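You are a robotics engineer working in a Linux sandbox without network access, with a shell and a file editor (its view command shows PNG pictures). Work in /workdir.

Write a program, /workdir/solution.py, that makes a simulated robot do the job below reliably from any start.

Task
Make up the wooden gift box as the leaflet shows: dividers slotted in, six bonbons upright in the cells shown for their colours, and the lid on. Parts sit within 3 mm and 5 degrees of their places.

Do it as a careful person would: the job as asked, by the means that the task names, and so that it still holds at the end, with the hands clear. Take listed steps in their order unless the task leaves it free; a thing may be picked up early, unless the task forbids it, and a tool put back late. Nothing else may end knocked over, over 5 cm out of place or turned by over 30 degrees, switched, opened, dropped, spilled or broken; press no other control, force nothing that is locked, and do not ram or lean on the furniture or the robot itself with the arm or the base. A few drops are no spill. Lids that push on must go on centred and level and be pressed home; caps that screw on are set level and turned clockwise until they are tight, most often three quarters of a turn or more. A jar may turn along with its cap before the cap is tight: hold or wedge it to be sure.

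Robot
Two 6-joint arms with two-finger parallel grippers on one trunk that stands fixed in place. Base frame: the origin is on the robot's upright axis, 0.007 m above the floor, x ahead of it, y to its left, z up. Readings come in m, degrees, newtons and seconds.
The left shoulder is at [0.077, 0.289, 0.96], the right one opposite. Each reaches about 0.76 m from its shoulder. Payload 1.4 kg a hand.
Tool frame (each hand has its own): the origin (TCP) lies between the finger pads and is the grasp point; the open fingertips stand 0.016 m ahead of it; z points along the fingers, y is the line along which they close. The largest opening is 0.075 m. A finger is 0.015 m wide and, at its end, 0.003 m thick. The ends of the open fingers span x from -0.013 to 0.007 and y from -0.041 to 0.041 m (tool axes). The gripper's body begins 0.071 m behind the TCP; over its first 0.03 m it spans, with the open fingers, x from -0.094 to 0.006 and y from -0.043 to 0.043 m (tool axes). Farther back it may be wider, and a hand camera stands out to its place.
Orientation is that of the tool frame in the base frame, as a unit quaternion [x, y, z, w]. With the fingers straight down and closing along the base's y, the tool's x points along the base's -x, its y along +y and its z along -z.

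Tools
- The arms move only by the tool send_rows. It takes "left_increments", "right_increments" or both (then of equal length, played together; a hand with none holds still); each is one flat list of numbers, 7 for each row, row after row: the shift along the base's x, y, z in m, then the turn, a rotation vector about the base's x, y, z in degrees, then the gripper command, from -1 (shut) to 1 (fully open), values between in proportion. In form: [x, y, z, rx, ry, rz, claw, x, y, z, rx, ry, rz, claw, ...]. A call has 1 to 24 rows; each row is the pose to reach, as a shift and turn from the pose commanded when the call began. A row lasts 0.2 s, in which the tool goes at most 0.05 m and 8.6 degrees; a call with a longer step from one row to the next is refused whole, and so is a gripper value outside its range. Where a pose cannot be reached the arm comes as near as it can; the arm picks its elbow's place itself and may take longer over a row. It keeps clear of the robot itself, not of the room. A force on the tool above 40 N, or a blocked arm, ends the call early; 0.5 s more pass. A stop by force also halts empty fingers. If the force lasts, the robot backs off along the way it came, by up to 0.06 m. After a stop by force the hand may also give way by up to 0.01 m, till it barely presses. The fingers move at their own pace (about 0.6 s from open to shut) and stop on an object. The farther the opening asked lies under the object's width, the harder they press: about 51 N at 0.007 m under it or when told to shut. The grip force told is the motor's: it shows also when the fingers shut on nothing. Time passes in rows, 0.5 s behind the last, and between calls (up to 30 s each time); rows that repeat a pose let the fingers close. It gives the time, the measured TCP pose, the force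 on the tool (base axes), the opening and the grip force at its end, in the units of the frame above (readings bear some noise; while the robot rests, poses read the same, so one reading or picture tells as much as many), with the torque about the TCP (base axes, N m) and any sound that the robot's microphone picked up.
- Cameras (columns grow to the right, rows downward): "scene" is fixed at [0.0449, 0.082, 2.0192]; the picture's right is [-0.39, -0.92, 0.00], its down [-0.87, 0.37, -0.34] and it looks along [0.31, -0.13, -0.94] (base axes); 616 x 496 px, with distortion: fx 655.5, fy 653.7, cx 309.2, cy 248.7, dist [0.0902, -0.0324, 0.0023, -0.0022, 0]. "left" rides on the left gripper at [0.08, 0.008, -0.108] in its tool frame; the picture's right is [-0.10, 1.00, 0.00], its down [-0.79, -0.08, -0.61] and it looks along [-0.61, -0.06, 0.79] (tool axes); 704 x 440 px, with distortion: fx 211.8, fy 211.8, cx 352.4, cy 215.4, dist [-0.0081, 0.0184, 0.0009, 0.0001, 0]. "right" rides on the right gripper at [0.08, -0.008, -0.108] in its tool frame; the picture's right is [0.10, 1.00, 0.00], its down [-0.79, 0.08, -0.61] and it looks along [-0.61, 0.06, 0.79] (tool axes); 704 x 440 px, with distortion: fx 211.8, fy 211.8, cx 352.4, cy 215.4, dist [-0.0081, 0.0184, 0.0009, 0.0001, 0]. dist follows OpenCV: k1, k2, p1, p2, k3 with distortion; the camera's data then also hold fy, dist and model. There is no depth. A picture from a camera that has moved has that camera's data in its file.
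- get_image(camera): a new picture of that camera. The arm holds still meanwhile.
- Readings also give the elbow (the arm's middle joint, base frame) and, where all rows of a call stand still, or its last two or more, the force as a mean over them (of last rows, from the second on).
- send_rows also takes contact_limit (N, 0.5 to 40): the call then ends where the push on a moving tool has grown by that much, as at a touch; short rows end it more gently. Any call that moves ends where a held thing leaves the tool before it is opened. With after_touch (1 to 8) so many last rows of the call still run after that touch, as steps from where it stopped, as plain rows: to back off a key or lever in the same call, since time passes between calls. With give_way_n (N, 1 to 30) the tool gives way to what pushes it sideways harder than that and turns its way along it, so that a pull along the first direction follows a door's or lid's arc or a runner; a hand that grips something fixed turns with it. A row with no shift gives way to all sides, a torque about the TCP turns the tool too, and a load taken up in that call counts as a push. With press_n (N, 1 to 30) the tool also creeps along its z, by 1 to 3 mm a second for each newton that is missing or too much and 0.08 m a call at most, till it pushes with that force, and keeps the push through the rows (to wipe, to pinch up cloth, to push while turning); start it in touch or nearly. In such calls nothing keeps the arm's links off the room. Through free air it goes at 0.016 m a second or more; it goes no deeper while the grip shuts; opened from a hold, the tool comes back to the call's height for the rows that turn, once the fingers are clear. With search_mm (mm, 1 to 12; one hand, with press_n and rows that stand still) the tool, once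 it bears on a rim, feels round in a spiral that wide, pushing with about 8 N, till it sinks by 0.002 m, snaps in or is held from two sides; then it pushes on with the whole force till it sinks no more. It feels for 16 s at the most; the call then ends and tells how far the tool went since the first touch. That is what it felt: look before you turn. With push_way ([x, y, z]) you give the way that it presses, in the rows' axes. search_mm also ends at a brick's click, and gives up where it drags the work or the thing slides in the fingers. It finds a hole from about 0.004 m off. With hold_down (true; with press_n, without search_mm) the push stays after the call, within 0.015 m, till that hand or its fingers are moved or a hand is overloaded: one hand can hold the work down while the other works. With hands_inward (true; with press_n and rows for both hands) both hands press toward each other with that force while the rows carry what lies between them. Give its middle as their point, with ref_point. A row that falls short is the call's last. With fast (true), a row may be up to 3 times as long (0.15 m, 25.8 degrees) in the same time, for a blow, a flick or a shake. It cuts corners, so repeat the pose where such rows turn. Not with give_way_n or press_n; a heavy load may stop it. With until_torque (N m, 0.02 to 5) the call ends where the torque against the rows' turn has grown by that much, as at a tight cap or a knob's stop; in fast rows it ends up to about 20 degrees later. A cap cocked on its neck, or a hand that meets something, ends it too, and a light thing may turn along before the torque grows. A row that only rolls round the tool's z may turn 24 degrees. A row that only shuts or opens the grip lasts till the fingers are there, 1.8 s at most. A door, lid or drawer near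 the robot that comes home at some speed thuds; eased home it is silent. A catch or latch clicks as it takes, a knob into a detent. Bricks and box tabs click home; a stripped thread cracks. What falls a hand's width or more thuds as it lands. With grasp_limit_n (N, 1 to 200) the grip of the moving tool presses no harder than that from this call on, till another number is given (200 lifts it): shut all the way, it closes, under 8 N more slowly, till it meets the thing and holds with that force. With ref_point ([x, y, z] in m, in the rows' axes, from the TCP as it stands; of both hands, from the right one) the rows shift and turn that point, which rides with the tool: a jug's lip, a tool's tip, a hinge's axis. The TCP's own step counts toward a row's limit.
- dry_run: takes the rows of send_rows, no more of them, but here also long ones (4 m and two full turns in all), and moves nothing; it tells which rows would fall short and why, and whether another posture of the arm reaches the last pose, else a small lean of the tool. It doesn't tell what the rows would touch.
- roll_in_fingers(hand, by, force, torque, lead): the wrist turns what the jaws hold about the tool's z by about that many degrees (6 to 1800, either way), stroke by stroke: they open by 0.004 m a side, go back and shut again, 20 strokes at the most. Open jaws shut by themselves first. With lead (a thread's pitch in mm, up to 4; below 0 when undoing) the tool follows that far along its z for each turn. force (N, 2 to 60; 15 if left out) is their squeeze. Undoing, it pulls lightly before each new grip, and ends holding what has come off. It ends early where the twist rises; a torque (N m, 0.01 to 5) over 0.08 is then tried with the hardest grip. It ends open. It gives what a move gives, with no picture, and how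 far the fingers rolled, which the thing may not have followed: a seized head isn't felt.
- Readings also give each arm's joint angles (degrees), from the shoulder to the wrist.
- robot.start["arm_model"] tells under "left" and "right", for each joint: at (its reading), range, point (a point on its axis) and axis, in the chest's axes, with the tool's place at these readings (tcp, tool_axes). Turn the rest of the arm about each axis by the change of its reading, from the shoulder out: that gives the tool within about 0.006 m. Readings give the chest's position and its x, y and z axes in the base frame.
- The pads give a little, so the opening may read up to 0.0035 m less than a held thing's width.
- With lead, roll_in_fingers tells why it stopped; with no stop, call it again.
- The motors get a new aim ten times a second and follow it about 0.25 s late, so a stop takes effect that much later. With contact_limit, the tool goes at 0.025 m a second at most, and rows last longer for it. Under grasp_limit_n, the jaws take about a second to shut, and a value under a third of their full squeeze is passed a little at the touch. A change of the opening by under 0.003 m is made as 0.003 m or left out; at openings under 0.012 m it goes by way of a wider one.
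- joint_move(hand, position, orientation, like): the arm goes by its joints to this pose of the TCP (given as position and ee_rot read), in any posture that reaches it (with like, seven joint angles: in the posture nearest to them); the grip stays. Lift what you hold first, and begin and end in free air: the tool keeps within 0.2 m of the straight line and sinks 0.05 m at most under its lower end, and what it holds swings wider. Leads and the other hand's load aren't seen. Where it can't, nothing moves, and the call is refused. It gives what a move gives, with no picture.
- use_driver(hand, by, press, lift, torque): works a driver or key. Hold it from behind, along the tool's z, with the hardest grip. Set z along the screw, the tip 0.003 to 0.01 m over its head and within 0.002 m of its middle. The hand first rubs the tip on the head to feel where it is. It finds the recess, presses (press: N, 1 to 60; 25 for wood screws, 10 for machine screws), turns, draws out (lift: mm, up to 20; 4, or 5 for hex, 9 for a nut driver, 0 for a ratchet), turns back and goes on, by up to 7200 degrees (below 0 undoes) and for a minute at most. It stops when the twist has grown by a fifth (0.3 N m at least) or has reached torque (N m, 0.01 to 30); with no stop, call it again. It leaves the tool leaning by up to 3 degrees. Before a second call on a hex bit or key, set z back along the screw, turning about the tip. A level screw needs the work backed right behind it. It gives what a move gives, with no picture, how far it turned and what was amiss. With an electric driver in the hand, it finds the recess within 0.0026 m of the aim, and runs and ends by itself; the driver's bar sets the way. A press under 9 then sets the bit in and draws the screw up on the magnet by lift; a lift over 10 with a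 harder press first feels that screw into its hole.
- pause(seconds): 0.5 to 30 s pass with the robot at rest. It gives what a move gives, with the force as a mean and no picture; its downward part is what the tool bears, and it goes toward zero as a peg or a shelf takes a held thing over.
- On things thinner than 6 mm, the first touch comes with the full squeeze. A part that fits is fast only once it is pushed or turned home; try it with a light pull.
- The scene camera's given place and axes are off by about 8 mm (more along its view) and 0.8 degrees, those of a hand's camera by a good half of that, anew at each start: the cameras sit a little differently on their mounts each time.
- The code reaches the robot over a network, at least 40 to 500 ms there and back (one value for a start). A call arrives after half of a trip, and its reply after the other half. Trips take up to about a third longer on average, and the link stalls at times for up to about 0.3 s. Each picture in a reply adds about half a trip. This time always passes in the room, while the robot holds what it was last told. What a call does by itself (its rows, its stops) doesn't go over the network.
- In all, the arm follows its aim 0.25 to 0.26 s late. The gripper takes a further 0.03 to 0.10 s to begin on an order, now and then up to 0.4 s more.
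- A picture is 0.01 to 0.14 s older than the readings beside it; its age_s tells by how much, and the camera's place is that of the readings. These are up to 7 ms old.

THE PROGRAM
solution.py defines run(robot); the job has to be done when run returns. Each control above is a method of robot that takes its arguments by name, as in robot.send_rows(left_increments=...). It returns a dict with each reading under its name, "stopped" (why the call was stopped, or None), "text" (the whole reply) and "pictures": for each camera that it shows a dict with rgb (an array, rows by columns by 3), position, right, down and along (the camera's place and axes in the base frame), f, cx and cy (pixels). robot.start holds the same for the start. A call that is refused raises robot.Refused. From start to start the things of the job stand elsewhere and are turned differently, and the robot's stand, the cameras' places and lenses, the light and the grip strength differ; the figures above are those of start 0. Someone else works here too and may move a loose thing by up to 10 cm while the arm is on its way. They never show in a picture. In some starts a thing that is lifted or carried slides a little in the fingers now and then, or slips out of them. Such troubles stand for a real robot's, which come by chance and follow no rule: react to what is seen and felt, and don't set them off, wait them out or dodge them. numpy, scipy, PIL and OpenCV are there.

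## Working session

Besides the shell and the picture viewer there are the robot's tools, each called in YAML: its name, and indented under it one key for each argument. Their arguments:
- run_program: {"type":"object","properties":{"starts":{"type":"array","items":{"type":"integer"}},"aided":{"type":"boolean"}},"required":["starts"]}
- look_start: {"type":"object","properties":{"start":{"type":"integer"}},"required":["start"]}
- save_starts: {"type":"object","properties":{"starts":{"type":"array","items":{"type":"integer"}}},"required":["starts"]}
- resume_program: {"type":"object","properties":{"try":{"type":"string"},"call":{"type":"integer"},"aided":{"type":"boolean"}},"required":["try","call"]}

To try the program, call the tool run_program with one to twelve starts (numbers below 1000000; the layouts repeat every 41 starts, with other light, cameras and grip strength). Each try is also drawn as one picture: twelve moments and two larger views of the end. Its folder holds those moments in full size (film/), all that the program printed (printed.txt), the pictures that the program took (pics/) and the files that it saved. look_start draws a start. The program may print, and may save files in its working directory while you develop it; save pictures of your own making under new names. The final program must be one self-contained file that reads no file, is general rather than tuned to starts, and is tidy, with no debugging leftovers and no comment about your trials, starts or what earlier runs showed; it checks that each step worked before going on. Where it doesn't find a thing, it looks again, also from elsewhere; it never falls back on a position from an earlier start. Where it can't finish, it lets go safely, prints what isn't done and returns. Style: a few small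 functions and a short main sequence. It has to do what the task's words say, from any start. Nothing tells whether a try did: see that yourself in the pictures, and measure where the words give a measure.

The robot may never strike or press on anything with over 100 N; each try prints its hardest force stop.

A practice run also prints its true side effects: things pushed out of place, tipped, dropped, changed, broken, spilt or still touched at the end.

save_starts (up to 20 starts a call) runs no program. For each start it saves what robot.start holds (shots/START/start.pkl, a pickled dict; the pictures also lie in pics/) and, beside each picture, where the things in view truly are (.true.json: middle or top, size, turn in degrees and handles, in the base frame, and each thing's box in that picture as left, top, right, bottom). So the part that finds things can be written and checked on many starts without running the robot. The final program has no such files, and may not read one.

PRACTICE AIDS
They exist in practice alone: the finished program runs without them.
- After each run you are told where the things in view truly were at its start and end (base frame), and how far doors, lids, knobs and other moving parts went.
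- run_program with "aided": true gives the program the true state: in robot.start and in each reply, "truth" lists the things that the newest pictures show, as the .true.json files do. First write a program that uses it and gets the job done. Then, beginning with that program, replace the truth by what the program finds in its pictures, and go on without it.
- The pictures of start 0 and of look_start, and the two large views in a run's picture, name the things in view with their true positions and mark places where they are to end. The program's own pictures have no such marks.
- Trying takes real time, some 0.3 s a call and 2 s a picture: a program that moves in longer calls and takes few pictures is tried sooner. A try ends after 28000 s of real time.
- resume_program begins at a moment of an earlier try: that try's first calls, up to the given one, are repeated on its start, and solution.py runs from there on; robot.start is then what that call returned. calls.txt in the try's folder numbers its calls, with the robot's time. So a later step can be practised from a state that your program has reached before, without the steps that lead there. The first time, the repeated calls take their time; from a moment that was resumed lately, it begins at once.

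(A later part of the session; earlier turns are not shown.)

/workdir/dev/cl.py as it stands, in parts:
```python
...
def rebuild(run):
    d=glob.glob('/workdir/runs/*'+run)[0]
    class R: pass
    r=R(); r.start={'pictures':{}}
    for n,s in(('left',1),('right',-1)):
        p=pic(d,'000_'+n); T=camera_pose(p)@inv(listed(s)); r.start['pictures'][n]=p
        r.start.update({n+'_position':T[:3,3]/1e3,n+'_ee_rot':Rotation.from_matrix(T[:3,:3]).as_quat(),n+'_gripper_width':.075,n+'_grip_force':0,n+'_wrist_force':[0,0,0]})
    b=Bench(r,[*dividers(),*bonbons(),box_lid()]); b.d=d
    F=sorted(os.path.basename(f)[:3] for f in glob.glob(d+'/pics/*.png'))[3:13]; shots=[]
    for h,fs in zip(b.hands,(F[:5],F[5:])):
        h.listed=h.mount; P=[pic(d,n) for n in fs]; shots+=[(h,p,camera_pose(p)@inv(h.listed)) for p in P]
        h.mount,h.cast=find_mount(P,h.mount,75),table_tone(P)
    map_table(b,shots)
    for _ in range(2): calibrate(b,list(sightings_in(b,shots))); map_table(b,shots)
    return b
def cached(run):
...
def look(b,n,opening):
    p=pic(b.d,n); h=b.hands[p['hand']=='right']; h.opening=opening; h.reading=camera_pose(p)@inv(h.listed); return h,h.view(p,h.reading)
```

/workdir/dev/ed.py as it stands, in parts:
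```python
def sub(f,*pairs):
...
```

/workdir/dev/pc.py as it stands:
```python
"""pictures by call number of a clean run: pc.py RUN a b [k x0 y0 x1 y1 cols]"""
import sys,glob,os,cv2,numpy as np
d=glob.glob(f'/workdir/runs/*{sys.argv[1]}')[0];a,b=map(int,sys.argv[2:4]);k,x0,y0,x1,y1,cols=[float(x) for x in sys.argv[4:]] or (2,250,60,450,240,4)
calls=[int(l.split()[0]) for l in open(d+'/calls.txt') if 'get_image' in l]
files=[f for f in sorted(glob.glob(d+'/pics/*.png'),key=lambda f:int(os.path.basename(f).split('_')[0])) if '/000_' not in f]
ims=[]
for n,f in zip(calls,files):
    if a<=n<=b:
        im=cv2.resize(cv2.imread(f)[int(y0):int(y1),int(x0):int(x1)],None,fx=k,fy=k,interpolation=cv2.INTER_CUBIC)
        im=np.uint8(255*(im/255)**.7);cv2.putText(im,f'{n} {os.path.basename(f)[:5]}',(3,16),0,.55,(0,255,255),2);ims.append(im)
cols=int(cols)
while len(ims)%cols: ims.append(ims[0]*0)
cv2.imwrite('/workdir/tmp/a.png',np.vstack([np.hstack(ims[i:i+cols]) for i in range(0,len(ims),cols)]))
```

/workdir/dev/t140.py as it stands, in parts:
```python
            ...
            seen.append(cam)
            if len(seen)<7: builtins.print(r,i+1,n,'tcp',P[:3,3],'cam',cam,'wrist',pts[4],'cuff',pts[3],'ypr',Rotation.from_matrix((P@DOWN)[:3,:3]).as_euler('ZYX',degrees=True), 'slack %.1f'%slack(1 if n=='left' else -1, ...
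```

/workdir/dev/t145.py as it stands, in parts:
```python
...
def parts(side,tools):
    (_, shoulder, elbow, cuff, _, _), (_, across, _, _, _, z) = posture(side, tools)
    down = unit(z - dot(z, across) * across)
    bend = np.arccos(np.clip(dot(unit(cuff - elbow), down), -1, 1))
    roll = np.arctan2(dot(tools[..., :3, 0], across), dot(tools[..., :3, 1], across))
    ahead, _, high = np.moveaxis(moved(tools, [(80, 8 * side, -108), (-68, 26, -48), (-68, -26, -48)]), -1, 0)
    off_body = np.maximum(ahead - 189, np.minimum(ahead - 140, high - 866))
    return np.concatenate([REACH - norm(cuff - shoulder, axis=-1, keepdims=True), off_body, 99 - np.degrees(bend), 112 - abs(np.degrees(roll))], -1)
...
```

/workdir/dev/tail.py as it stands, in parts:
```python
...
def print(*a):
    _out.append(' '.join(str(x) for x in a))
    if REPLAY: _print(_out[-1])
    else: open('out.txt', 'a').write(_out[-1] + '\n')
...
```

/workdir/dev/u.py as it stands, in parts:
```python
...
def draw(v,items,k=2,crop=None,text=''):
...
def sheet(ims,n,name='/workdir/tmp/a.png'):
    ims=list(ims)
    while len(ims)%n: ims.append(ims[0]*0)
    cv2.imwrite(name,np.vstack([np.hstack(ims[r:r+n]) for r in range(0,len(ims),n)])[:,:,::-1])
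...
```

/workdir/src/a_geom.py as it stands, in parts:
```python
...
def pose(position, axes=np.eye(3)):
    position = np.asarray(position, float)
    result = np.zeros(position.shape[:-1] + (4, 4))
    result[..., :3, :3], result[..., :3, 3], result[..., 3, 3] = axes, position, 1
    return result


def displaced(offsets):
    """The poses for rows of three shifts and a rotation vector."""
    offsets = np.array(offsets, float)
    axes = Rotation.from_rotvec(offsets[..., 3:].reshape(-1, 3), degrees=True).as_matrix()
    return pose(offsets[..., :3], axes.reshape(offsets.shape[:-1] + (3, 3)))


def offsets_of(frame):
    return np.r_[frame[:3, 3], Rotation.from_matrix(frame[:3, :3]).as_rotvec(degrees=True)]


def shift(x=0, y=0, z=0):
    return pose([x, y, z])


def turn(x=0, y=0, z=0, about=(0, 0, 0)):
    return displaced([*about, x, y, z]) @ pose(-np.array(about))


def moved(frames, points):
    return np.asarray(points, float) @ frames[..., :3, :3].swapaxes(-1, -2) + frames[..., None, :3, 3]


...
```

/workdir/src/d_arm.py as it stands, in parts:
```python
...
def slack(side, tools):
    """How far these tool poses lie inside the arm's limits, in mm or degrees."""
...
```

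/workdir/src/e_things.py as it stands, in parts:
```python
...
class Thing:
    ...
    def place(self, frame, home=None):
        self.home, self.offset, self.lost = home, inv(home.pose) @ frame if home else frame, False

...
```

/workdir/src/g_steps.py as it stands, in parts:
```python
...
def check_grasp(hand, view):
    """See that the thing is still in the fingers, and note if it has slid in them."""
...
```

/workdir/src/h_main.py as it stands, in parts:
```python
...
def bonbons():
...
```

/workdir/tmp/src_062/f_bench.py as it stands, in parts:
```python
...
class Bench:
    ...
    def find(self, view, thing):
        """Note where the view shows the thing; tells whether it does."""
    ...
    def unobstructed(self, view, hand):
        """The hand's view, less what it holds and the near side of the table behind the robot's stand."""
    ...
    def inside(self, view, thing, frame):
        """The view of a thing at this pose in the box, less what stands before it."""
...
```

View /workdir/tmp/a.png

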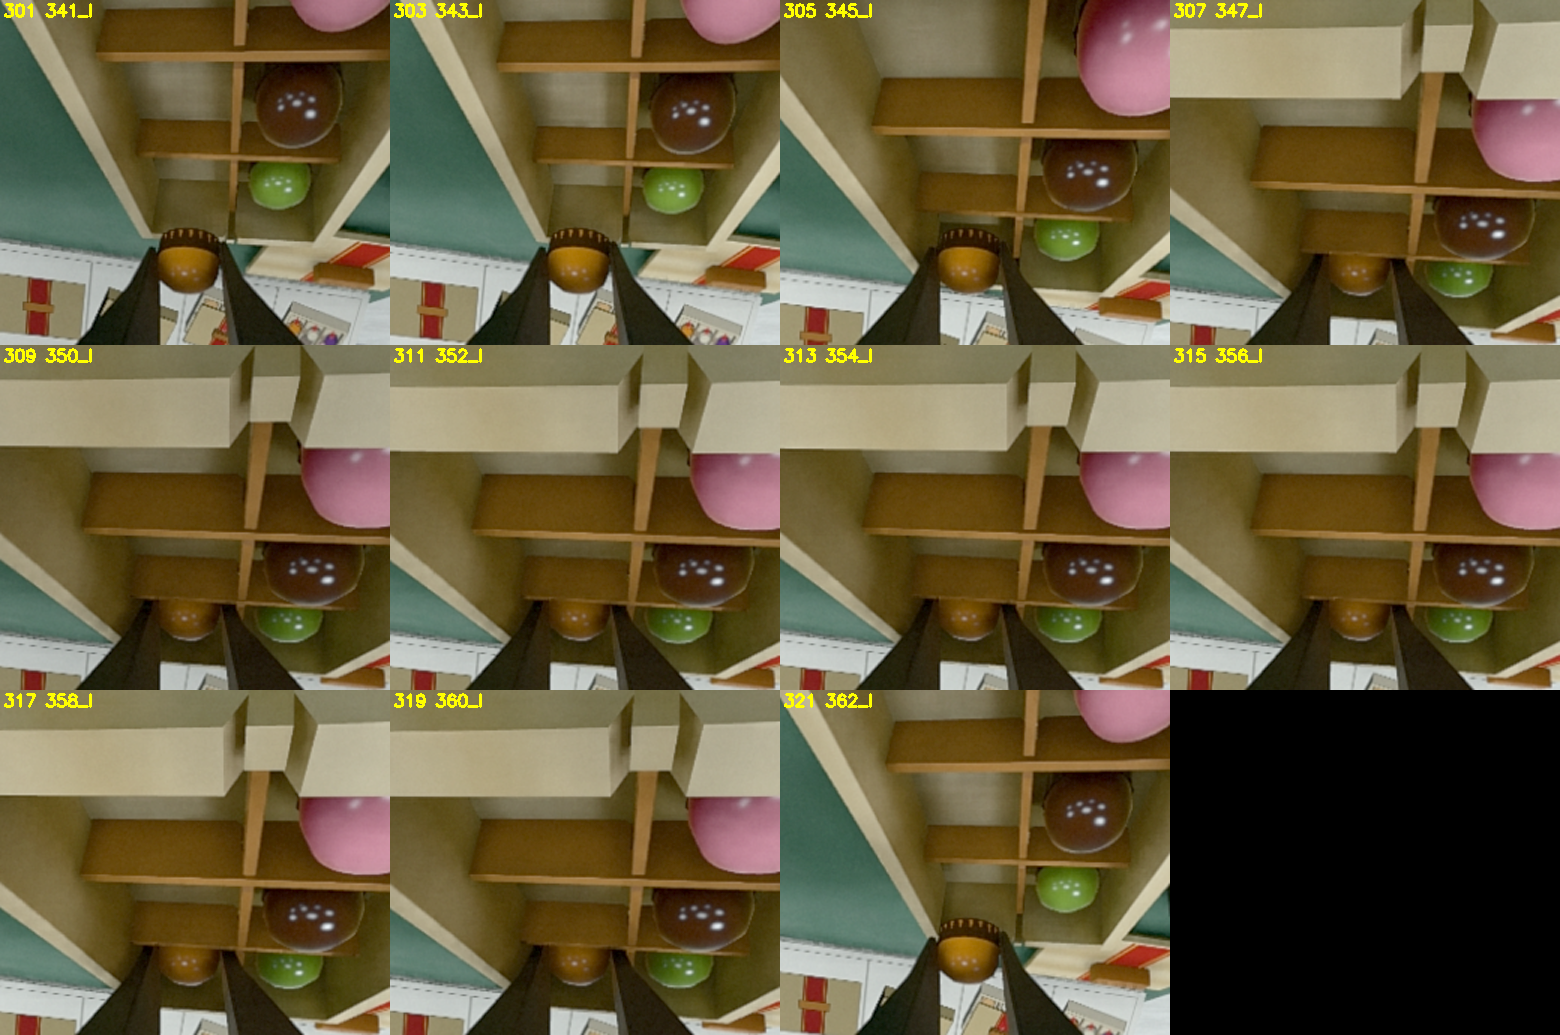

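```bash
cd /workdir/dev && cat t153.py; cat u.py | head -30; cat > t170.py <<'E'
from cl import *
b=cached('070_start338')
print(b.table,[h.errors for h in b.hands], offsets_of(b.hands[0].mount))
b.box.place(shift(430,137,b.table)@turn(z=13))
o=b.bonbons[3]
for n in '341 343 345 347 350 352 354 356 358 360 362'.split():
    h,v=look(b,n,28)
    ok=b.find(v,b.box)
    f,q=fit(v,BOX,b.box.pose,RESTING)
    T=inv(b.box.pose@o.seat)@h.tool
    print(n,ok,'%.2f'%q,'box',offsets_of(b.box.pose),'tip',moved(T,[(0,0,16)])[0],'rot',offsets_of(T@DOWN)[3:],'cam',v.eye(b.box.pose),'slack %.1f'%slack(1,h.reading))
E
timeout 300 python3 t170.py
```

```text
from cl import *
b=cached('067_start331'); L=b.parts[0]; b.box.place(shift(465,0,b.table)@turn(z=-100))
for n in '070 072 074 077 079 082 086 088'.split():
    h,v=look(b,n,2); 
    if n=='070': tilt=np.degrees(np.arccos(-h.tool[2,2])); hold=min(L.holds,key=lambda x:abs(np.degrees(np.arccos(-x.tool[2,2]))-tilt)+100*(x.tool[0,2]<0))
    h.held,h.grasp=L,inv(hold.tool); v=b.unobstructed(v,h); ok=b.find(v,b.box)
    print(n,ok,offsets_of(b.box.pose),offsets_of(inv(b.box.pose)@h.tool@h.grasp))
b=cached('067_start325'); L=b.parts[-1]; b.box.place(shift(497,60,b.table)@turn(z=20)); ims=[]
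for n in '373 368 373 377 382 385'.split():
    h,v=look(b,n,12 if n in('368','377','385') else 40)
    if h.side==1:
        tilt=np.degrees(np.arccos(-h.tool[2,2])); hold=min(L.holds[:7],key=lambda x:abs(np.degrees(np.arccos(-x.tool[2,2]))-tilt)); h.held,h.grasp=L,inv(hold.tool); print('tilt',tilt)
    v=b.unobstructed(v,h); g=b.box.pose; ok=b.find(v,b.box)
    p,_=BOX.outline(v.eye(g)); s=v.shows(v.pixels(g,p))
    print(n,ok,offsets_of(b.box.pose),s.sum(),len(s))
    ims.append(draw(v,[(BOX,b.box.pose,(0,255,0))],1,None,n)[:260,150:550])
sheet(ims,3)
import sys,glob,pickle,json,os,time
exec(''.join(open(f).read() for f in sorted(glob.glob('/workdir/src/*.py'))))
np.set_printoptions(precision=1,suppress=True,linewidth=200)
def tpose(t): return shift(t['centre'][0]*1e3,t['centre'][1]*1e3,t['foot_top_z'][0]*1e3)@turn(z=t['yaw'])
def draw(v,items,k=2,crop=None,text=''):
    im=cv2.resize(v.picture['rgb'],None,fx=k,fy=k,interpolation=cv2.INTER_CUBIC);al=[]
    for shape,T,col in items:
        if T is None: continue
        try: uv=v.project(shape,T)[1]
        except Trouble: uv=v.pixels(T,shape.outline(v.eye(T))[0])
        al.append(uv)
        for u in uv: cv2.circle(im,tuple(int(round(a)) for a in (u+.5)*k-.5),int(k>=2),col,-1)
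    if crop:
        c=((al[0].min(0)+al[0].max(0))/2*k).astype(int) if al else np.array([352,150])*k;w,h=crop
        x0=int(np.clip(c[0]-w//2,0,im.shape[1]-w));y0=int(np.clip(c[1]-h//2,0,im.shape[0]-h));im=im[y0:y0+h,x0:x0+w]
    im=np.ascontiguousarray(im);cv2.putText(im,str(text),(3,16),0,.55,(255,255,0),2)
    return im
def sheet(ims,n,name='/workdir/tmp/a.png'):
    ims=list(ims)
    while len(ims)%n: ims.append(ims[0]*0)
    cv2.imwrite(name,np.vstack([np.hstack(ims[r:r+n]) for r in range(0,len(ims),n)])[:,:,::-1])
def data(run): return pickle.load(open(f'/workdir/tmp/{run}.pkl','rb'))
def vw(d): return View({**d['pic'],'rgb':cv2.imread(d['file'])[...,::-1].copy()},d['cam'],d['cast']).without(d['tool'],gripper_hulls(d['opening']))
def leaflet(): return [*dividers(), *bonbons(), box_lid()]
725.4315098056626 [array([-0.5,  0.8, -0.7, -1.2,  2.1,  0.3]), array([ 0.2,  0.1, -0.1, -1.9, -1.5, -5.3])] [  79.2   12.7 -106.   -28.2  -31.2   91.5]
341 True 0.90 box [450.5 120.  727.1  -0.1  -0.2   4. ] tip [-0.8  4.1 54.7] rot [ -8.1 -35.    2.7] cam [-91.4   1.9 111.6] slack 82.0
343 True 0.88 box [451.  120.4 727.2  -0.1  -0.2   4. ] tip [-3.9  1.8 54. ] rot [ -8.  -34.5   2.5] cam [-93.9  -0.2 112.1] slack 81.2
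345 True 0.90 box [450.5 120.5 726.8  -0.2  -0.2   4.1] tip [-1.7  0.1 27.8] rot [ -7.7 -34.3   2.4] cam [-91.6  -2.1  86.4] slack 82.3
347 True 0.89 box [450.1 121.1 726.7  -0.2  -0.2   4.1] tip [-1.  -0.8  9.7] rot [ -7.9 -34.4   2.4] cam [-90.9  -2.7  68.2] slack 82.3
350 True 0.90 box [450.4 121.7 726.7  -0.1  -0.2   4.2] tip [-1.5 -0.8  9.7] rot [ -7.9 -34.3   2.3] cam [-91.4  -2.5  68.3] slack 82.3
352 True 0.87 box [450.2 122.4 726.3  -0.1  -0.2   4.3] tip [-1.9 -0.9  9.5] rot [ -8.  -34.3   2.3] cam [-91.8  -2.3  68. ] slack 82.3
354 True 0.88 box [450.4 123.  726.8  -0.2  -0.2   4.5] tip [-2.1 -0.8 10.1] rot [ -8.2 -34.4   2.4] cam [-92.   -2.1  68.4] slack 82.1
356 True 0.87 box [450.5 123.7 726.7  -0.1  -0.2   4.9] tip [-1.7 -0.9  9.6] rot [ -8.  -34.5   2.1] cam [-91.7  -2.2  67.7] slack 82.1
358 True 0.88 box [450.1 124.6 726.4  -0.1  -0.2   5.2] tip [-1.6 -1.   9.2] rot [ -8.1 -34.3   2. ] cam [-91.4  -1.8  67.8] slack 82.0
360 True 0.89 box [449.5 125.6 726.5  -0.1  -0.2   5.8] tip [-1.5 -1.1  9.4] rot [ -8.2 -34.5   1.8] cam [-91.4  -1.4  67.6] slack 81.8
362 True 0.89 box [450.4 125.3 727.9  -0.1  -0.3   5.8] tip [-2.7  0.1 48.4] rot [ -8.3 -34.2   1.9] cam [-92.3  -0.1 107. ] slack 81.9
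```

```bash
cd /workdir && python3 dev/pc.py 070_start338 218 246 2 260 90 440 250 5
```

```text
(no output)
```

View /workdir/tmp/a.png

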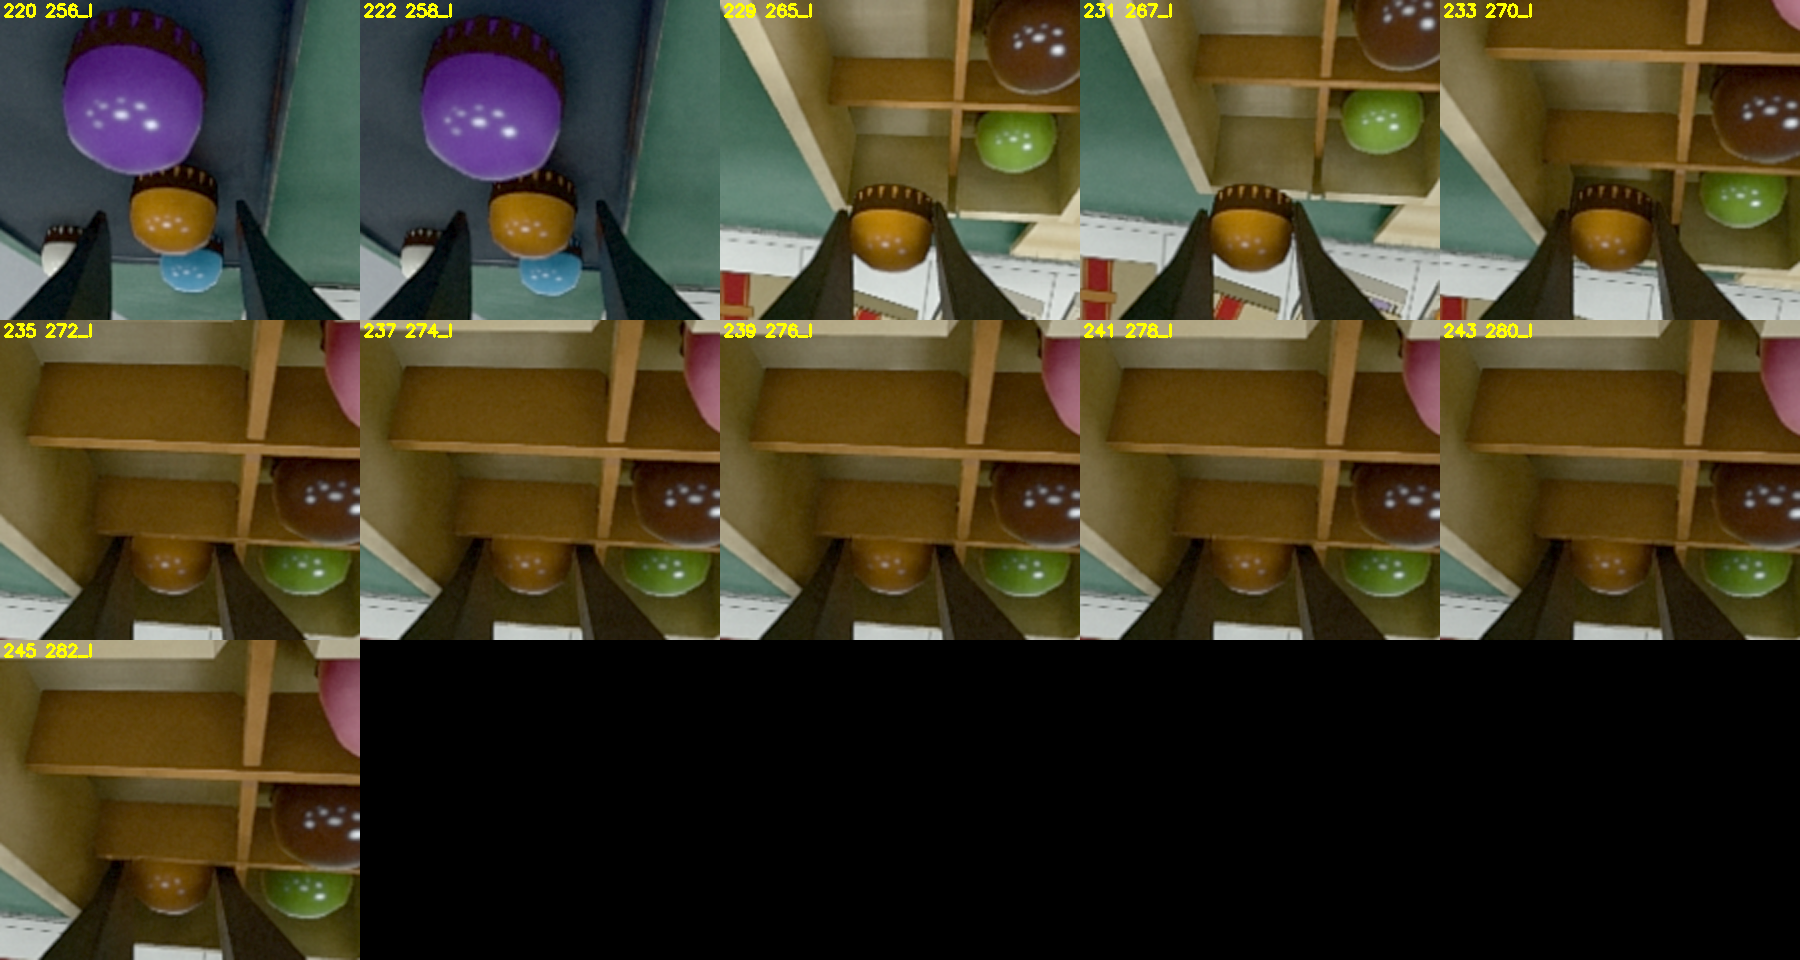

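```bash
cd /workdir/dev && cat > t171.py <<'E'
from cl import *
b=cached('070_start338')
o=b.bonbons[3]
for p,s in zip(b.parts[:6],range(6)): p.place(b.box.pose@p.seat,b.box); p.done=True
F=sorted(os.path.basename(f)[:3] for f in glob.glob(b.d+'/pics/*.png'))
i=F.index('256')
for n in F[i-2:i+2]:
    h,v=look(b,n,44.4); ok=b.find(v,o); print(n,ok,offsets_of(o.pose),'tip from base',moved(h.tool,[(0,0,16)])[0]-o.pose[:3,3])
tool=h.tool
best=min(((hold,turn(z=a)) for hold in o.holds for a in range(0,360,15)),key=lambda x:norm(offsets_of(inv(tool)@o.pose@x[1]@x[0].tool)[3:]))
hold,facing=best; print(offsets_of(inv(tool)@o.pose@facing@hold.tool), offsets_of(hold.tool@DOWN))
h.hold,h.grasp=hold,inv(hold.tool)
error = offsets_of(inv(h.tool @ h.grasp @ hold.spot) @ o.pose @ facing @ hold.spot); print('error',error)
h.grasp = h.grasp @ hold.spot @ displaced(error * [1, 0, 1, 0, 1, 0]) @ inv(hold.spot); h.held=o
b.box.place(shift(455,96,b.table)@turn(z=0))
for n in F[i+2:i+28]:
    h,v=look(b,n,28); ok=b.find(b.unobstructed(v,h),b.box)
    check_grasp(h,b.inside(v,o,h.tool@h.grasp))
    print(n,ok,offsets_of(b.box.pose)[[0,1,5]],offsets_of(inv(b.box.pose@o.seat)@h.tool@h.grasp),'grasp',offsets_of(hold.tool@h.grasp)[:3])
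E
timeout 300 python3 t171.py
```

```text
248 False [ 506.3 -129.7  728.4    0.     0.     4.9] tip from base [-70.9 215.   60.1]
253 True [ 505.4 -125.9  732.3   -0.     0.2    4.8] tip from base [ 1.3 -1.5 33.6]
256 True [ 505.6 -125.5  732.3   -0.1    0.1    5.3] tip from base [ 0.3 -0.6 13.1]
258 True [ 506.  -125.   732.2   -0.     0.2    5.1] tip from base [-0.2 -0.2 11.8]
[-0.9  0.5 -0.9 -0.  -0.3 -0.4] [ -9.2   2.3  26.   -7.7 -34.9   2.4]
error [ 0.2  0.7  1.2 -0.2 -0.3  0.4]
265 True [459.2 109.4  -0.8] [-4.3  1.7 36.   0.5  1.3  0.5] grasp [ 0.3  0.1 -1.9]
267 True [458.6 109.3  -0.8] [-1.2  0.1 42.5  0.1  0.3  0.5] grasp [ 0.3  0.1 -1.9]
270 True [458.2 109.5  -0.8] [-1.8 -0.4 13.8  0.1  0.5  0.2] grasp [ 0.3  0.1 -1.1]
272 True [458.2 109.9  -0.7] [-0.4 -0.9 -4.  -0.1  0.5  0.2] grasp [ 0.3  0.1 -1.1]
274 True [458.  110.2  -0.6] [-1.  -1.1 -4.3 -0.1  0.4  0.1] grasp [ 0.3  0.1 -1.1]
276 True [458.  110.6  -0.4] [-1.6 -1.2 -4.2 -0.3  0.4 -0.1] grasp [ 0.3  0.1 -1.1]
278 True [457.7 111.1  -0.3] [-1.  -1.3 -4.4 -0.2  0.1 -0.2] grasp [ 0.3  0.1 -1.1]
280 True [456.6 111.5   0.1] [-0.8 -1.5 -4.6 -0.3  0.1 -0.5] grasp [ 0.3  0.1 -1.1]
282 True [455.4 113.3   0.7] [-1.2 -1.6 -4.8 -0.6  0.3 -0.9] grasp [ 0.3  0.1 -1.1]
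284 True [454.2 114.9   1.3] [-0.8 -1.6 -4.7 -0.4  0.2 -1.1] grasp [ 0.3  0.1 -1.1]
286 True [455.1 114.4   1.3] [-1.7 -0.5 32.7 -0.2  0.5 -1.1] grasp [ 0.3  0.2 -2.1]
291 True [453.7 113.1   1.1] [ 0.3  3.  39.5 -0.   0.3  0. ] grasp [ 0.3  0.2 -2.1]
293 True [453.3 113.    1.1] [-1.9  0.1 41.1  0.1  0.5 -0.3] grasp [ 0.3  0.2 -2.1]
295 True [453.2 113.3   1.1] [-2.3  0.1 12.8  0.3  0.3 -0.1] grasp [ 0.3  0.2 -1.2]
297 True [453.4 114.2   1.4] [-0.9 -0.9 -4.4  0.   0.2 -0.3] grasp [ 0.3  0.2 -1.2]
299 True [453.7 114.7   1.4] [-1.  -1.  -4.6  0.   0.1 -0. ] grasp [ 0.3  0.2 -1.2]
301 True [453.6 115.4   1.5] [-1.3 -1.  -4.6 -0.   0.1 -0.1] grasp [ 0.3  0.2 -1.2]
303 True [453.1 115.5   1.7] [-1.  -1.2 -4.6 -0.1  0.  -0.2] grasp [ 0.3  0.2 -1.2]
305 True [453.4 116.8   1.9] [-1.5 -1.2 -4.6 -0.2  0.1 -0.4] grasp [ 0.3  0.2 -1.2]
308 True [452.9 117.3   2.1] [-2.  -1.2 -4.8 -0.1  0.3 -0.5] grasp [ 0.3  0.2 -1.2]
310 True [452.3 118.1   2.7] [-1.2 -1.5 -4.9 -0.3 -0.1 -0.8] grasp [ 0.3  0.2 -1.2]
312 True [453.  118.2   3. ] [-2.1 -0.6 33.4 -0.3  0.1 -1.1] grasp [ 0.3  0.4 -2.1]
316 True [451.8 117.    2.8] [ 0.1  3.8 39.  -0.1 -0.1  0.1] grasp [ 0.3  0.4 -2.1]
318 True [452.1 116.9   2.8] [-2.8  1.1 39.4  0.2  0.2 -0.3] grasp [ 0.3  0.4 -2.1]
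320 True [451.6 117.4   2.9] [-0.6 -0.4 13.8 -0.   0.3 -0. ] grasp [ 0.3  0.4 -2.1]
322 True [451.5 117.8   2.9] [-0.9 -0.7 -5.  -0.   0.3 -0.1] grasp [ 0.3  0.4 -2.1]
```

```bash
cd /workdir/dev && cat >> t171.py <<'E'
ims=[]
b.box.place(shift(458,109,b.table)@turn(z=0))
for n in '267 270 272 284'.split():
    h,v=look(b,n,28); ok=b.find(b.unobstructed(v,h),b.box)
    check_grasp(h,b.inside(v,o,h.tool@h.grasp))
    ims.append(draw(v,[(BOX,b.box.pose,(0,255,0)),(o.shape,h.tool@h.grasp,(255,0,0))]+[(p.shape,b.box.pose@p.seat,(0,255,255)) for p in b.parts[:3]],2,None,n)[:560,300:1200])
sheet(ims,2)
E
timeout 300 python3 t171.py >/dev/null
```

```text
(no output)
```

View /workdir/tmp/a.png

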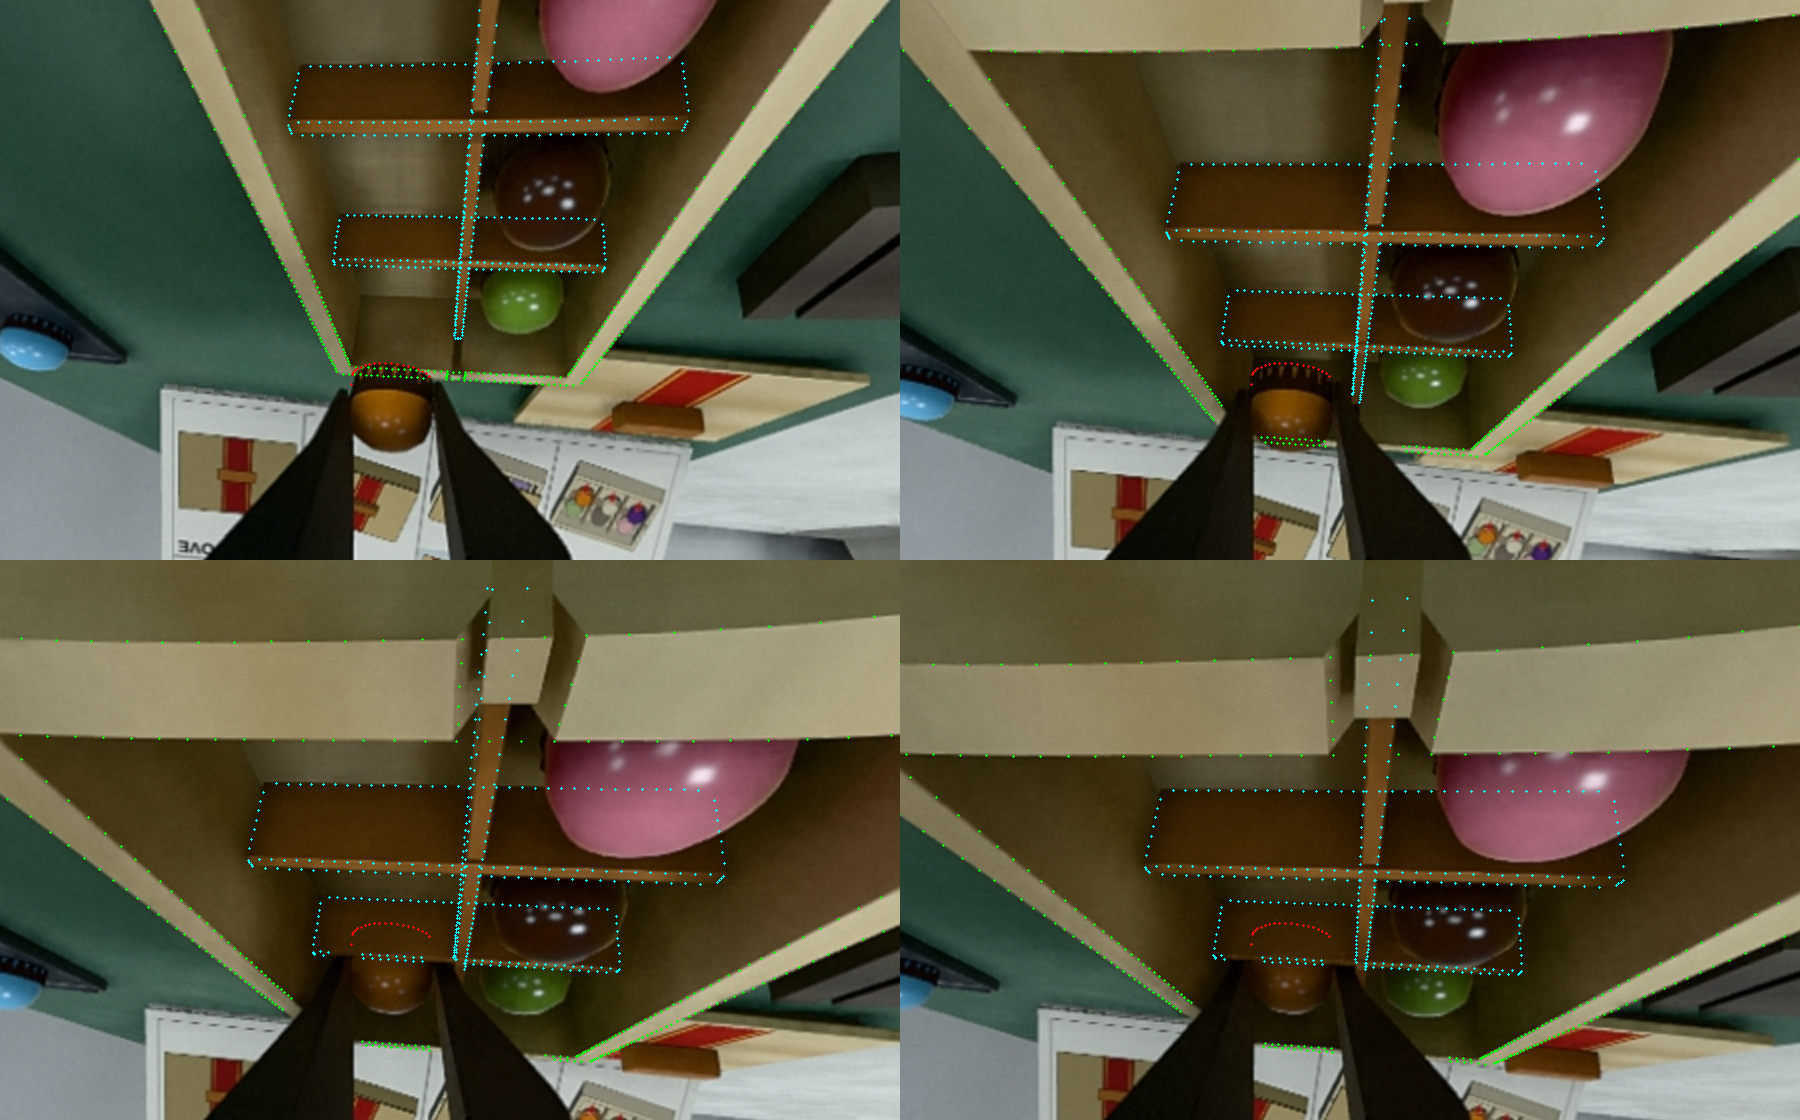

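```bash
cd /workdir/dev && cat ed.py && PYTHONPATH=. python3 - <<'E'
from ed import sub
sub('g','for lenience in (1, 1, 1.2, 1.4, 1.7, 2, 2):','for lenience in (1, 1, 1.2, 1.4, 1.7, 2.1, 2.7 + bench.mishaps / 3):')
E
ls -t *.py | head -8; cd ..; for r in 072 073 074 075 076; do echo == $r; ls runs/${r}_*/ | tr '\n' ' '; done; tail -25 runs/076_start297/solution.py | head -40; head -c 2500 runs/076_start297/printed.txt
```

```text
def sub(f,*pairs):
    p='/workdir/'+(f if '/' in f else 'src/'+[x for x in __import__('os').listdir('/workdir/src') if x.startswith(f+'_')][0]);s=open(p).read()
    for a,b in zip(pairs[::2],pairs[1::2]):
        if isinstance(a,tuple):
            i=s.index(a[0]);j=s.index(a[1],i+1) if a[1] else len(s);s=s[:i]+b+s[j:]
        else:
            assert a in s,a
            s=s.replace(a,b)
    open(p,'w').write(s)
t171.py
t170.py
t166.py
t165.py
pc.py
t164.py
t163.py
t162.py
== 072
calls.txt film film.png pics printed.txt solution.py == 073
calls.txt film film.png printed.txt solution.py == 074
calls.txt film film.png printed.txt solution.py == 075
calls.txt film film.png pics printed.txt solution.py == 076
calls.txt film film.png out.txt pics printed.txt solution.py def run(robot):
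    out = open("out.txt", "w")
    def rows(o, n=1, move=0):
        return [x for i in range(n) for x in (0, 0, move * (i + 1), 0, 0, 0, min(o / 37.5 - 1, 1))]
    r = robot.dry_run(left_increments=rows(75))
    print(list(r), r["text"][:300], file=out)
    r = robot.pause(seconds=0.5)
    print(list(r), r["t"], file=out)
    for i in range(3):
        r = robot.send_rows(left_increments=rows(75)); print(r["t"], file=out)
    sign = 1
    for limit, cmd, start in ((1, 0, 75), (1, 0, 31), (1, 0, 31), (3, 0, 31), (7, 0, 31), (9, 0, 31), (1, 20, 31), (1, 27.5, 31), (1, 27.5, 31), (1, 27.5, 35)):
        for move in (0.002, 0):
            r = robot.send_rows(left_increments=rows(start, 3), grasp_limit_n=200); t0 = r["t"]; sign = -sign
            seq = [(0, r["left_gripper_width"])]
            r = robot.send_rows(left_increments=rows(cmd, 1, move * sign), grasp_limit_n=limit)
            for i in range(8):
                seq.append((round(r["t"] - t0, 2), round(r["left_gripper_width"] * 1e3, 1), r["left_grip_force"]))
                r = robot.pause(seconds=0.5)
            print(limit, cmd, start, move, seq, file=out)
```

```bash
cd /workdir; cut -c1-170 runs/076_start297/out.txt | tail -20; for r in 072 073 074 075; do echo == $r; head -c 1800 runs/${r}_start334/printed.txt; done; grep -l EXP runs/*/out.txt | tr '\n' ' '
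```

```text
1 0 75 0.002 [(0, 0.075), (1.4, 56.1, 0.0), (2.4, 40.9, 0.0), (3.5, 26.0, 0.1), (4.5, 7.9, 0.0), (5.6, 0.0, 9.5), (6.6, 0.0, 9.3), (7.7, 0.0, 9.3), (8.8, 0.0, 9.0)]
1 0 75 0 [(0, 0.0748), (5.1, 0.0, 0.0), (6.2, 0.0, 0.0), (7.3, 0.0, 0.1), (8.3, 0.0, 0.0), (9.4, 0.0, 0.0), (10.4, 0.0, 0.0), (11.5, 0.0, 0.0), (12.5, 0.0, 0.0)]
1 0 31 0.002 [(0, 0.031), (1.3, 13.0, 0.0), (2.4, 0.0, 28.8), (3.5, 0.0, 28.6), (4.5, 0.0, 29.1), (5.6, 0.0, 28.8), (6.6, 0.0, 29.0), (7.7, 0.0, 29.1), (8.7, 0.0, 28.7)]
1 0 31 0 [(0, 0.031), (2.5, 0.0, 29.4), (3.6, 0.0, 29.2), (4.6, 0.0, 29.1), (5.7, 0.0, 29.3), (6.8, 0.0, 29.5), (7.8, 0.0, 29.6), (8.9, 0.0, 29.4), (9.9, 0.0, 29.4)]
1 0 31 0.002 [(0, 0.031), (0.8, 20.9, 0.1), (1.9, 0.0, 0.1), (2.9, 0.0, 0.1), (4.0, 0.0, 0.1), (5.0, 0.0, 0.0), (6.1, 0.0, 0.0), (7.1, 0.0, 0.2), (8.2, 0.0, 0.1)]
1 0 31 0 [(0, 0.031), (2.4, 0.0, 0.0), (3.4, 0.0, 0.1), (4.5, 0.0, 0.0), (5.6, 0.0, 0.1), (6.6, 0.0, 0.0), (7.7, 0.0, 0.2), (8.7, 0.0, 0.1), (9.8, 0.0, 0.1)]
3 0 31 0.002 [(0, 0.031), (1.3, 15.2, 0.0), (2.3, 0.4, 0.0), (3.4, 0.4, 0.0), (4.4, 0.4, 0.1), (5.5, 0.4, 0.0), (6.5, 0.4, 0.2), (7.6, 0.4, 0.1), (8.7, 0.4, 0.1)]
3 0 31 0 [(0, 0.0315), (2.3, 0.0, 38.9), (3.4, 0.0, 39.8), (4.4, 0.0, 38.9), (5.5, 0.0, 38.9), (6.6, 0.0, 38.7), (7.6, 0.0, 39.3), (8.7, 0.0, 39.5), (9.7, 0.0, 39.3)]
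7 0 31 0.002 [(0, 0.031), (1.3, 15.0, 0.0), (2.4, 0.0, 0.0), (3.4, 0.0, 0.1), (4.5, 0.0, 0.1), (5.5, 0.0, 0.0), (6.6, 0.0, 0.1), (7.7, 0.0, 0.2), (8.7, 0.0, 0.0)]
7 0 31 0 [(0, 0.031), (2.3, 0.0, 0.1), (3.4, 0.0, 0.1), (4.4, 0.0, 0.1), (5.5, 0.0, 0.0), (6.7, 0.0, 0.0), (7.8, 0.0, 0.0), (8.8, 0.0, 0.1), (9.8, 0.0, 0.0)]
9 0 31 0.002 [(0, 0.031), (1.2, 15.2, 0.1), (2.3, 0.4, 0.1), (3.4, 0.4, 0.1), (4.4, 0.4, 0.0), (5.5, 0.4, 0.0), (6.6, 0.4, 0.1), (7.6, 0.4, 0.0), (8.7, 0.4, 0.1)]
9 0 31 0 [(0, 0.0315), (2.4, 0.0, 39.4), (3.4, 0.0, 38.8), (4.5, 0.0, 39.0), (5.5, 0.0, 39.4), (6.6, 0.0, 39.2), (7.7, 0.0, 39.5), (8.7, 0.0, 39.0), (9.8, 0.0, 39.7)]
1 20 31 0.002 [(0, 0.031), (1.3, 18.9, 0.1), (2.3, 18.9, 0.0), (3.4, 18.9, 0.0), (4.4, 18.9, 0.0), (5.5, 18.9, 0.0), (6.5, 18.9, 0.0), (7.6, 18.9, 0.1), (8.7, 18.9, 0.0)]
1 20 31 0 [(0, 0.031), (1.2, 18.0, 0.1), (2.3, 17.8, 0.0), (3.4, 20.9, 0.1), (4.4, 17.8, 0.0), (5.5, 17.8, 0.0), (6.5, 17.8, 0.0), (7.6, 20.9, 0.1), (8.6, 17.8, 0.1)]
1 27.5 31 0.002 [(0, 0.0308), (0.8, 26.8, 0.0), (1.9, 26.8, 0.1), (2.9, 26.8, 0.2), (4.0, 26.8, 0.1), (5.1, 26.8, 0.1), (6.1, 26.8, 0.0), (7.2, 26.8, 0.0), (8.2, 26.8, 0.
1 27.5 31 0 [(0, 0.0308), (1.3, 26.8, 0.1), (2.4, 26.8, 0.0), (3.4, 26.8, 0.1), (4.5, 26.8, 0.1), (5.6, 26.8, 0.0), (6.6, 26.8, 0.1), (7.7, 26.8, 0.1), (8.7, 26.8, 0.0)]
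1 27.5 31 0.002 [(0, 0.0308), (1.3, 26.8, 0.0), (2.4, 26.8, 0.1), (3.4, 26.8, 0.0), (4.5, 26.8, 0.1), (5.6, 26.8, 0.0), (6.6, 26.8, 0.0), (7.7, 26.8, 0.1), (8.7, 26.8, 0.
1 27.5 31 0 [(0, 0.0308), (1.2, 26.8, 0.0), (2.3, 26.8, 0.1), (3.3, 26.8, 0.1), (4.4, 26.8, 0.0), (5.5, 26.8, 0.1), (6.5, 26.8, 0.1), (7.6, 26.8, 0.1), (8.6, 26.8, 0.1)]
1 27.5 35 0.002 [(0, 0.0348), (1.2, 25.7, 0.1), (2.3, 25.7, 0.0), (3.3, 25.7, 0.1), (4.4, 25.7, 0.0), (5.5, 25.7, 0.0), (6.5, 25.7, 0.1), (7.6, 25.7, 0.2), (8.6, 25.7, 0.
1 27.5 35 0 [(0, 0.0348), (1.0, 25.7, 0.1), (2.0, 25.7, 0.1), (3.1, 25.7, 0.1), (4.1, 25.7, 0.1), (5.2, 25.7, 0.1), (6.2, 25.7, 0.0), (7.3, 25.7, 0.1), (8.3, 25.7, 0.1)]
== 072
{'left_wrist_force': [-1.2, 0.5, 0.4], 'left_gripper_width': 0.0281, 'left_grip_force': 4.4} 701.0
== 073
{'left_wrist_force': [0.8, 0.9, 0.7], 'left_mean force': [0.0, 0.2, 0.33], 'left_gripper_width': 0.0284, 'left_grip_force': 1.7} 703.9
== 074
{'left_wrist_force': [0.8, 0.9, 0.7], 'left_mean force': [-0.09, 0.25, 0.37], 'left_gripper_width': 0.0284, 'left_grip_force': 1.7} 702.7
== 075
{'left_wrist_force': [-0.3, -0.1, -1.3], 'left_gripper_width': 0.0284, 'left_grip_force': 3.1} 706.5
runs/021_start44/out.txt runs/021_start77/out.txt runs/022_start57/out.txt runs/022_start62/out.txt runs/023_start57/out.txt runs/023_start62/out.txt runs/024_start44/out.txt runs/024_start57/out.txt runs/024_start62/out.txt runs/026_start100/out.txt runs/027_start86/out.txt runs/028_start57/out.txt runs/028_start62/out.txt runs/028_start86/out.txt runs/030_start104/out.txt runs/030_start62/out.txt runs/030_start77/out.txt runs/031_start44/out.txt runs/031_start62/out.txt runs/031_start77/out.txt runs/059_start291/out.txt runs/059_start292/out.txt runs/059_start293/out.txt runs/059_start294/out.txt runs/059_start296/out.txt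 runs/060_start292/out.txt runs/060_start294/out.txt runs/060_start296/out.txt runs/061_start209/out.txt runs/061_start294/out.txt runs/061_start296/out.txt runs/061_start297/out.txt runs/061_start298/out.txt 
```

```bash
cd /workdir; for r in 059_start291 060_start292 061_start209; do echo == $r; sed -n '/^def run(robot):/,/^# ---- development/p' runs/$r/solution.py | sed -n '/approach(bench, part, plan)/,/except/p' | cut -c1-200; grep EXP runs/$r/out.txt | head -14; done
```

```text
== 059_start291
                approach(bench, part, plan)
                for i, (x, z) in enumerate(rng.permutation(grid([-2.5, 0, 2.5], [1.5, 0, -1.5, -3, -4.5]))):
                    hand.grip(44, GENTLY)
                    hand.settle(part.pose @ plan.facing @ shift(x, 0, z - 0.6) @ plan.hold.tool)
                    if i % 4 == 0: observe(bench, hand, part)
                    e = offsets_of(inv(part.pose @ plan.facing) @ hand.tool @ hand.grasp)
                    for k in range(2):
                        hand.grip(SNUG); w, t = hand.opening, REC.t
                        hand.grip(0, GENTLY)
                        print(' EXP', part.name[:2], roll, k, '%.1f %.1f %.1f %.1f %.1f %.1f %.2f' % (*e[:3], w, hand.opening, hand.squeeze, REC.t - t))
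            except (Trouble, Impossible) as e: print(' BAD', part.name, e)
 EXP gr 2 0 -3.6 -1.1 -1.8 31.0 27.8 4.2 1.50
 EXP gr 2 1 -3.6 -1.1 -1.8 30.8 27.6 4.7 1.50
 EXP gr 2 0 3.5 0.1 -2.6 31.6 28.2 3.0 1.60
 EXP gr 2 1 3.5 0.1 -2.6 31.2 28.0 4.3 1.60
 EXP gr 2 0 0.4 -0.2 -5.3 31.0 27.9 5.1 1.80
 EXP gr 2 1 0.4 -0.2 -5.3 30.9 28.4 2.7 1.50
 EXP gr 2 0 1.9 0.0 -2.5 31.4 28.1 3.7 1.50
 EXP gr 2 1 1.9 0.0 -2.5 31.1 27.9 4.9 1.50
 EXP gr 2 0 1.7 0.5 -5.7 30.9 27.9 5.5 1.50
 EXP gr 2 1 1.7 0.5 -5.7 30.9 24.3 8.2 2.10
 EXP gr 2 0 1.6 0.9 0.5 31.1 24.9 4.5 1.70
 EXP gr 2 1 1.6 0.9 0.5 30.9 24.8 4.6 1.70
 EXP gr 2 0 0.4 -0.5 -0.2 30.8 25.3 2.9 1.60
 EXP gr 2 1 0.4 -0.5 -0.2 31.3 25.0 3.2 1.70
== 060_start292
                approach(bench, part, plan)
                for i, (x, z) in enumerate(rng.permutation(grid([-2.5, 0, 2.5], [0.5, -1, -2.5]))):
                    hand.grip(44, GENTLY)
                    hand.settle(part.pose @ plan.facing @ shift(x, 0, z - 0.6) @ plan.hold.tool)
                    if i % 3 == 0: observe(bench, hand, part)
                    e = offsets_of(inv(part.pose @ plan.facing) @ hand.tool @ hand.grasp)
                    for k in range(2):
                        hand.grip(SNUG); w, t = hand.opening, REC.t
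                        hand.grip(cmd, GENTLY)
                        print(' EXP', part.name[:2], roll, k, '%.1f %.1f %.1f %.1f %.1f %.1f %.2f' % (*e[:3], w, hand.opening, hand.squeeze, REC.t - t))
            except (Trouble, Impossible) as e: print(' BAD', part.name, e)
 EXP gr 1 0 -0.5 -0.4 -3.5 31.0 27.7 4.0 1.50
 EXP gr 1 1 -0.5 -0.4 -3.5 30.7 28.2 2.7 1.70
 EXP gr 1 0 -0.2 0.7 -1.3 31.2 27.9 3.6 1.40
 EXP gr 1 1 -0.2 0.7 -1.3 30.9 27.7 4.5 1.40
 EXP gr 1 0 -3.1 -0.3 -2.1 31.7 28.2 2.9 1.20
 EXP gr 1 1 -3.1 -0.3 -2.1 31.2 27.8 4.0 1.30
 EXP gr 1 0 -1.9 0.0 -0.2 30.8 28.3 2.0 1.40
 EXP gr 1 1 -1.9 0.0 -0.2 31.3 28.6 1.9 1.40
 EXP gr 1 0 2.4 0.3 -0.3 31.6 28.1 2.5 1.50
 EXP gr 1 1 2.4 0.3 -0.3 31.1 28.4 1.6 1.50
 EXP gr 1 0 2.5 -0.1 -1.4 31.4 28.0 3.6 1.40
 EXP gr 1 1 2.5 -0.1 -1.4 31.0 28.4 1.9 1.50
 EXP gr 1 0 -2.8 -0.6 1.2 31.4 28.0 3.6 1.50
 EXP gr 1 1 -2.8 -0.6 1.2 31.0 28.4 2.5 1.40
== 061_start209
                approach(bench, part, plan)
                for i in range(12):
                    hand.grip(SNUG); w, t = hand.opening, REC.t
                    hand.grip(cmd, GENTLY); a = hand.opening, hand.squeeze, REC.t - t
                    if cmd: hand.grip(0, GENTLY)
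                    print(' EXP', part.name[:2], roll, i, '%.1f %.1f %.1f %.1f %.1f %.1f %.2f' % (cmd, hand.opening, hand.squeeze, w, *a))
                    low += hand.opening < 26.5
                    hand.grip(40, GENTLY)
            except (Trouble, Impossible) as e: print(' BAD', part.name, e)
 EXP gr 2 0 27.5 28.5 2.5 31.0 28.5 3.0 1.30
 EXP gr 2 1 27.5 28.2 3.6 31.4 28.2 3.6 1.30
 EXP gr 2 2 27.5 28.5 2.3 31.0 28.5 2.3 1.30
 EXP gr 2 3 27.5 28.2 3.6 31.4 28.2 3.4 1.30
 EXP gr 2 4 27.5 28.5 2.7 31.0 28.5 2.5 1.30
 EXP gr 2 5 27.5 28.8 1.7 31.4 28.8 1.8 1.40
 EXP gr 2 6 27.5 28.2 3.0 30.7 28.2 3.6 1.30
 EXP gr 2 7 27.5 28.2 3.8 31.4 28.2 3.9 1.30
 EXP gr 2 8 27.5 27.8 4.3 31.0 27.8 4.0 1.30
 EXP gr 2 9 27.5 27.8 4.6 30.7 27.8 4.9 1.30
 EXP gr 2 10 27.5 28.2 3.1 30.7 28.2 2.6 1.30
 EXP gr 2 11 27.5 28.2 3.7 31.4 28.2 4.4 1.30
 EXP gr 1 0 27.5 27.8 4.4 31.0 27.8 4.4 1.30
 EXP gr 1 1 27.5 27.5 4.9 30.7 27.5 4.3 1.10
```

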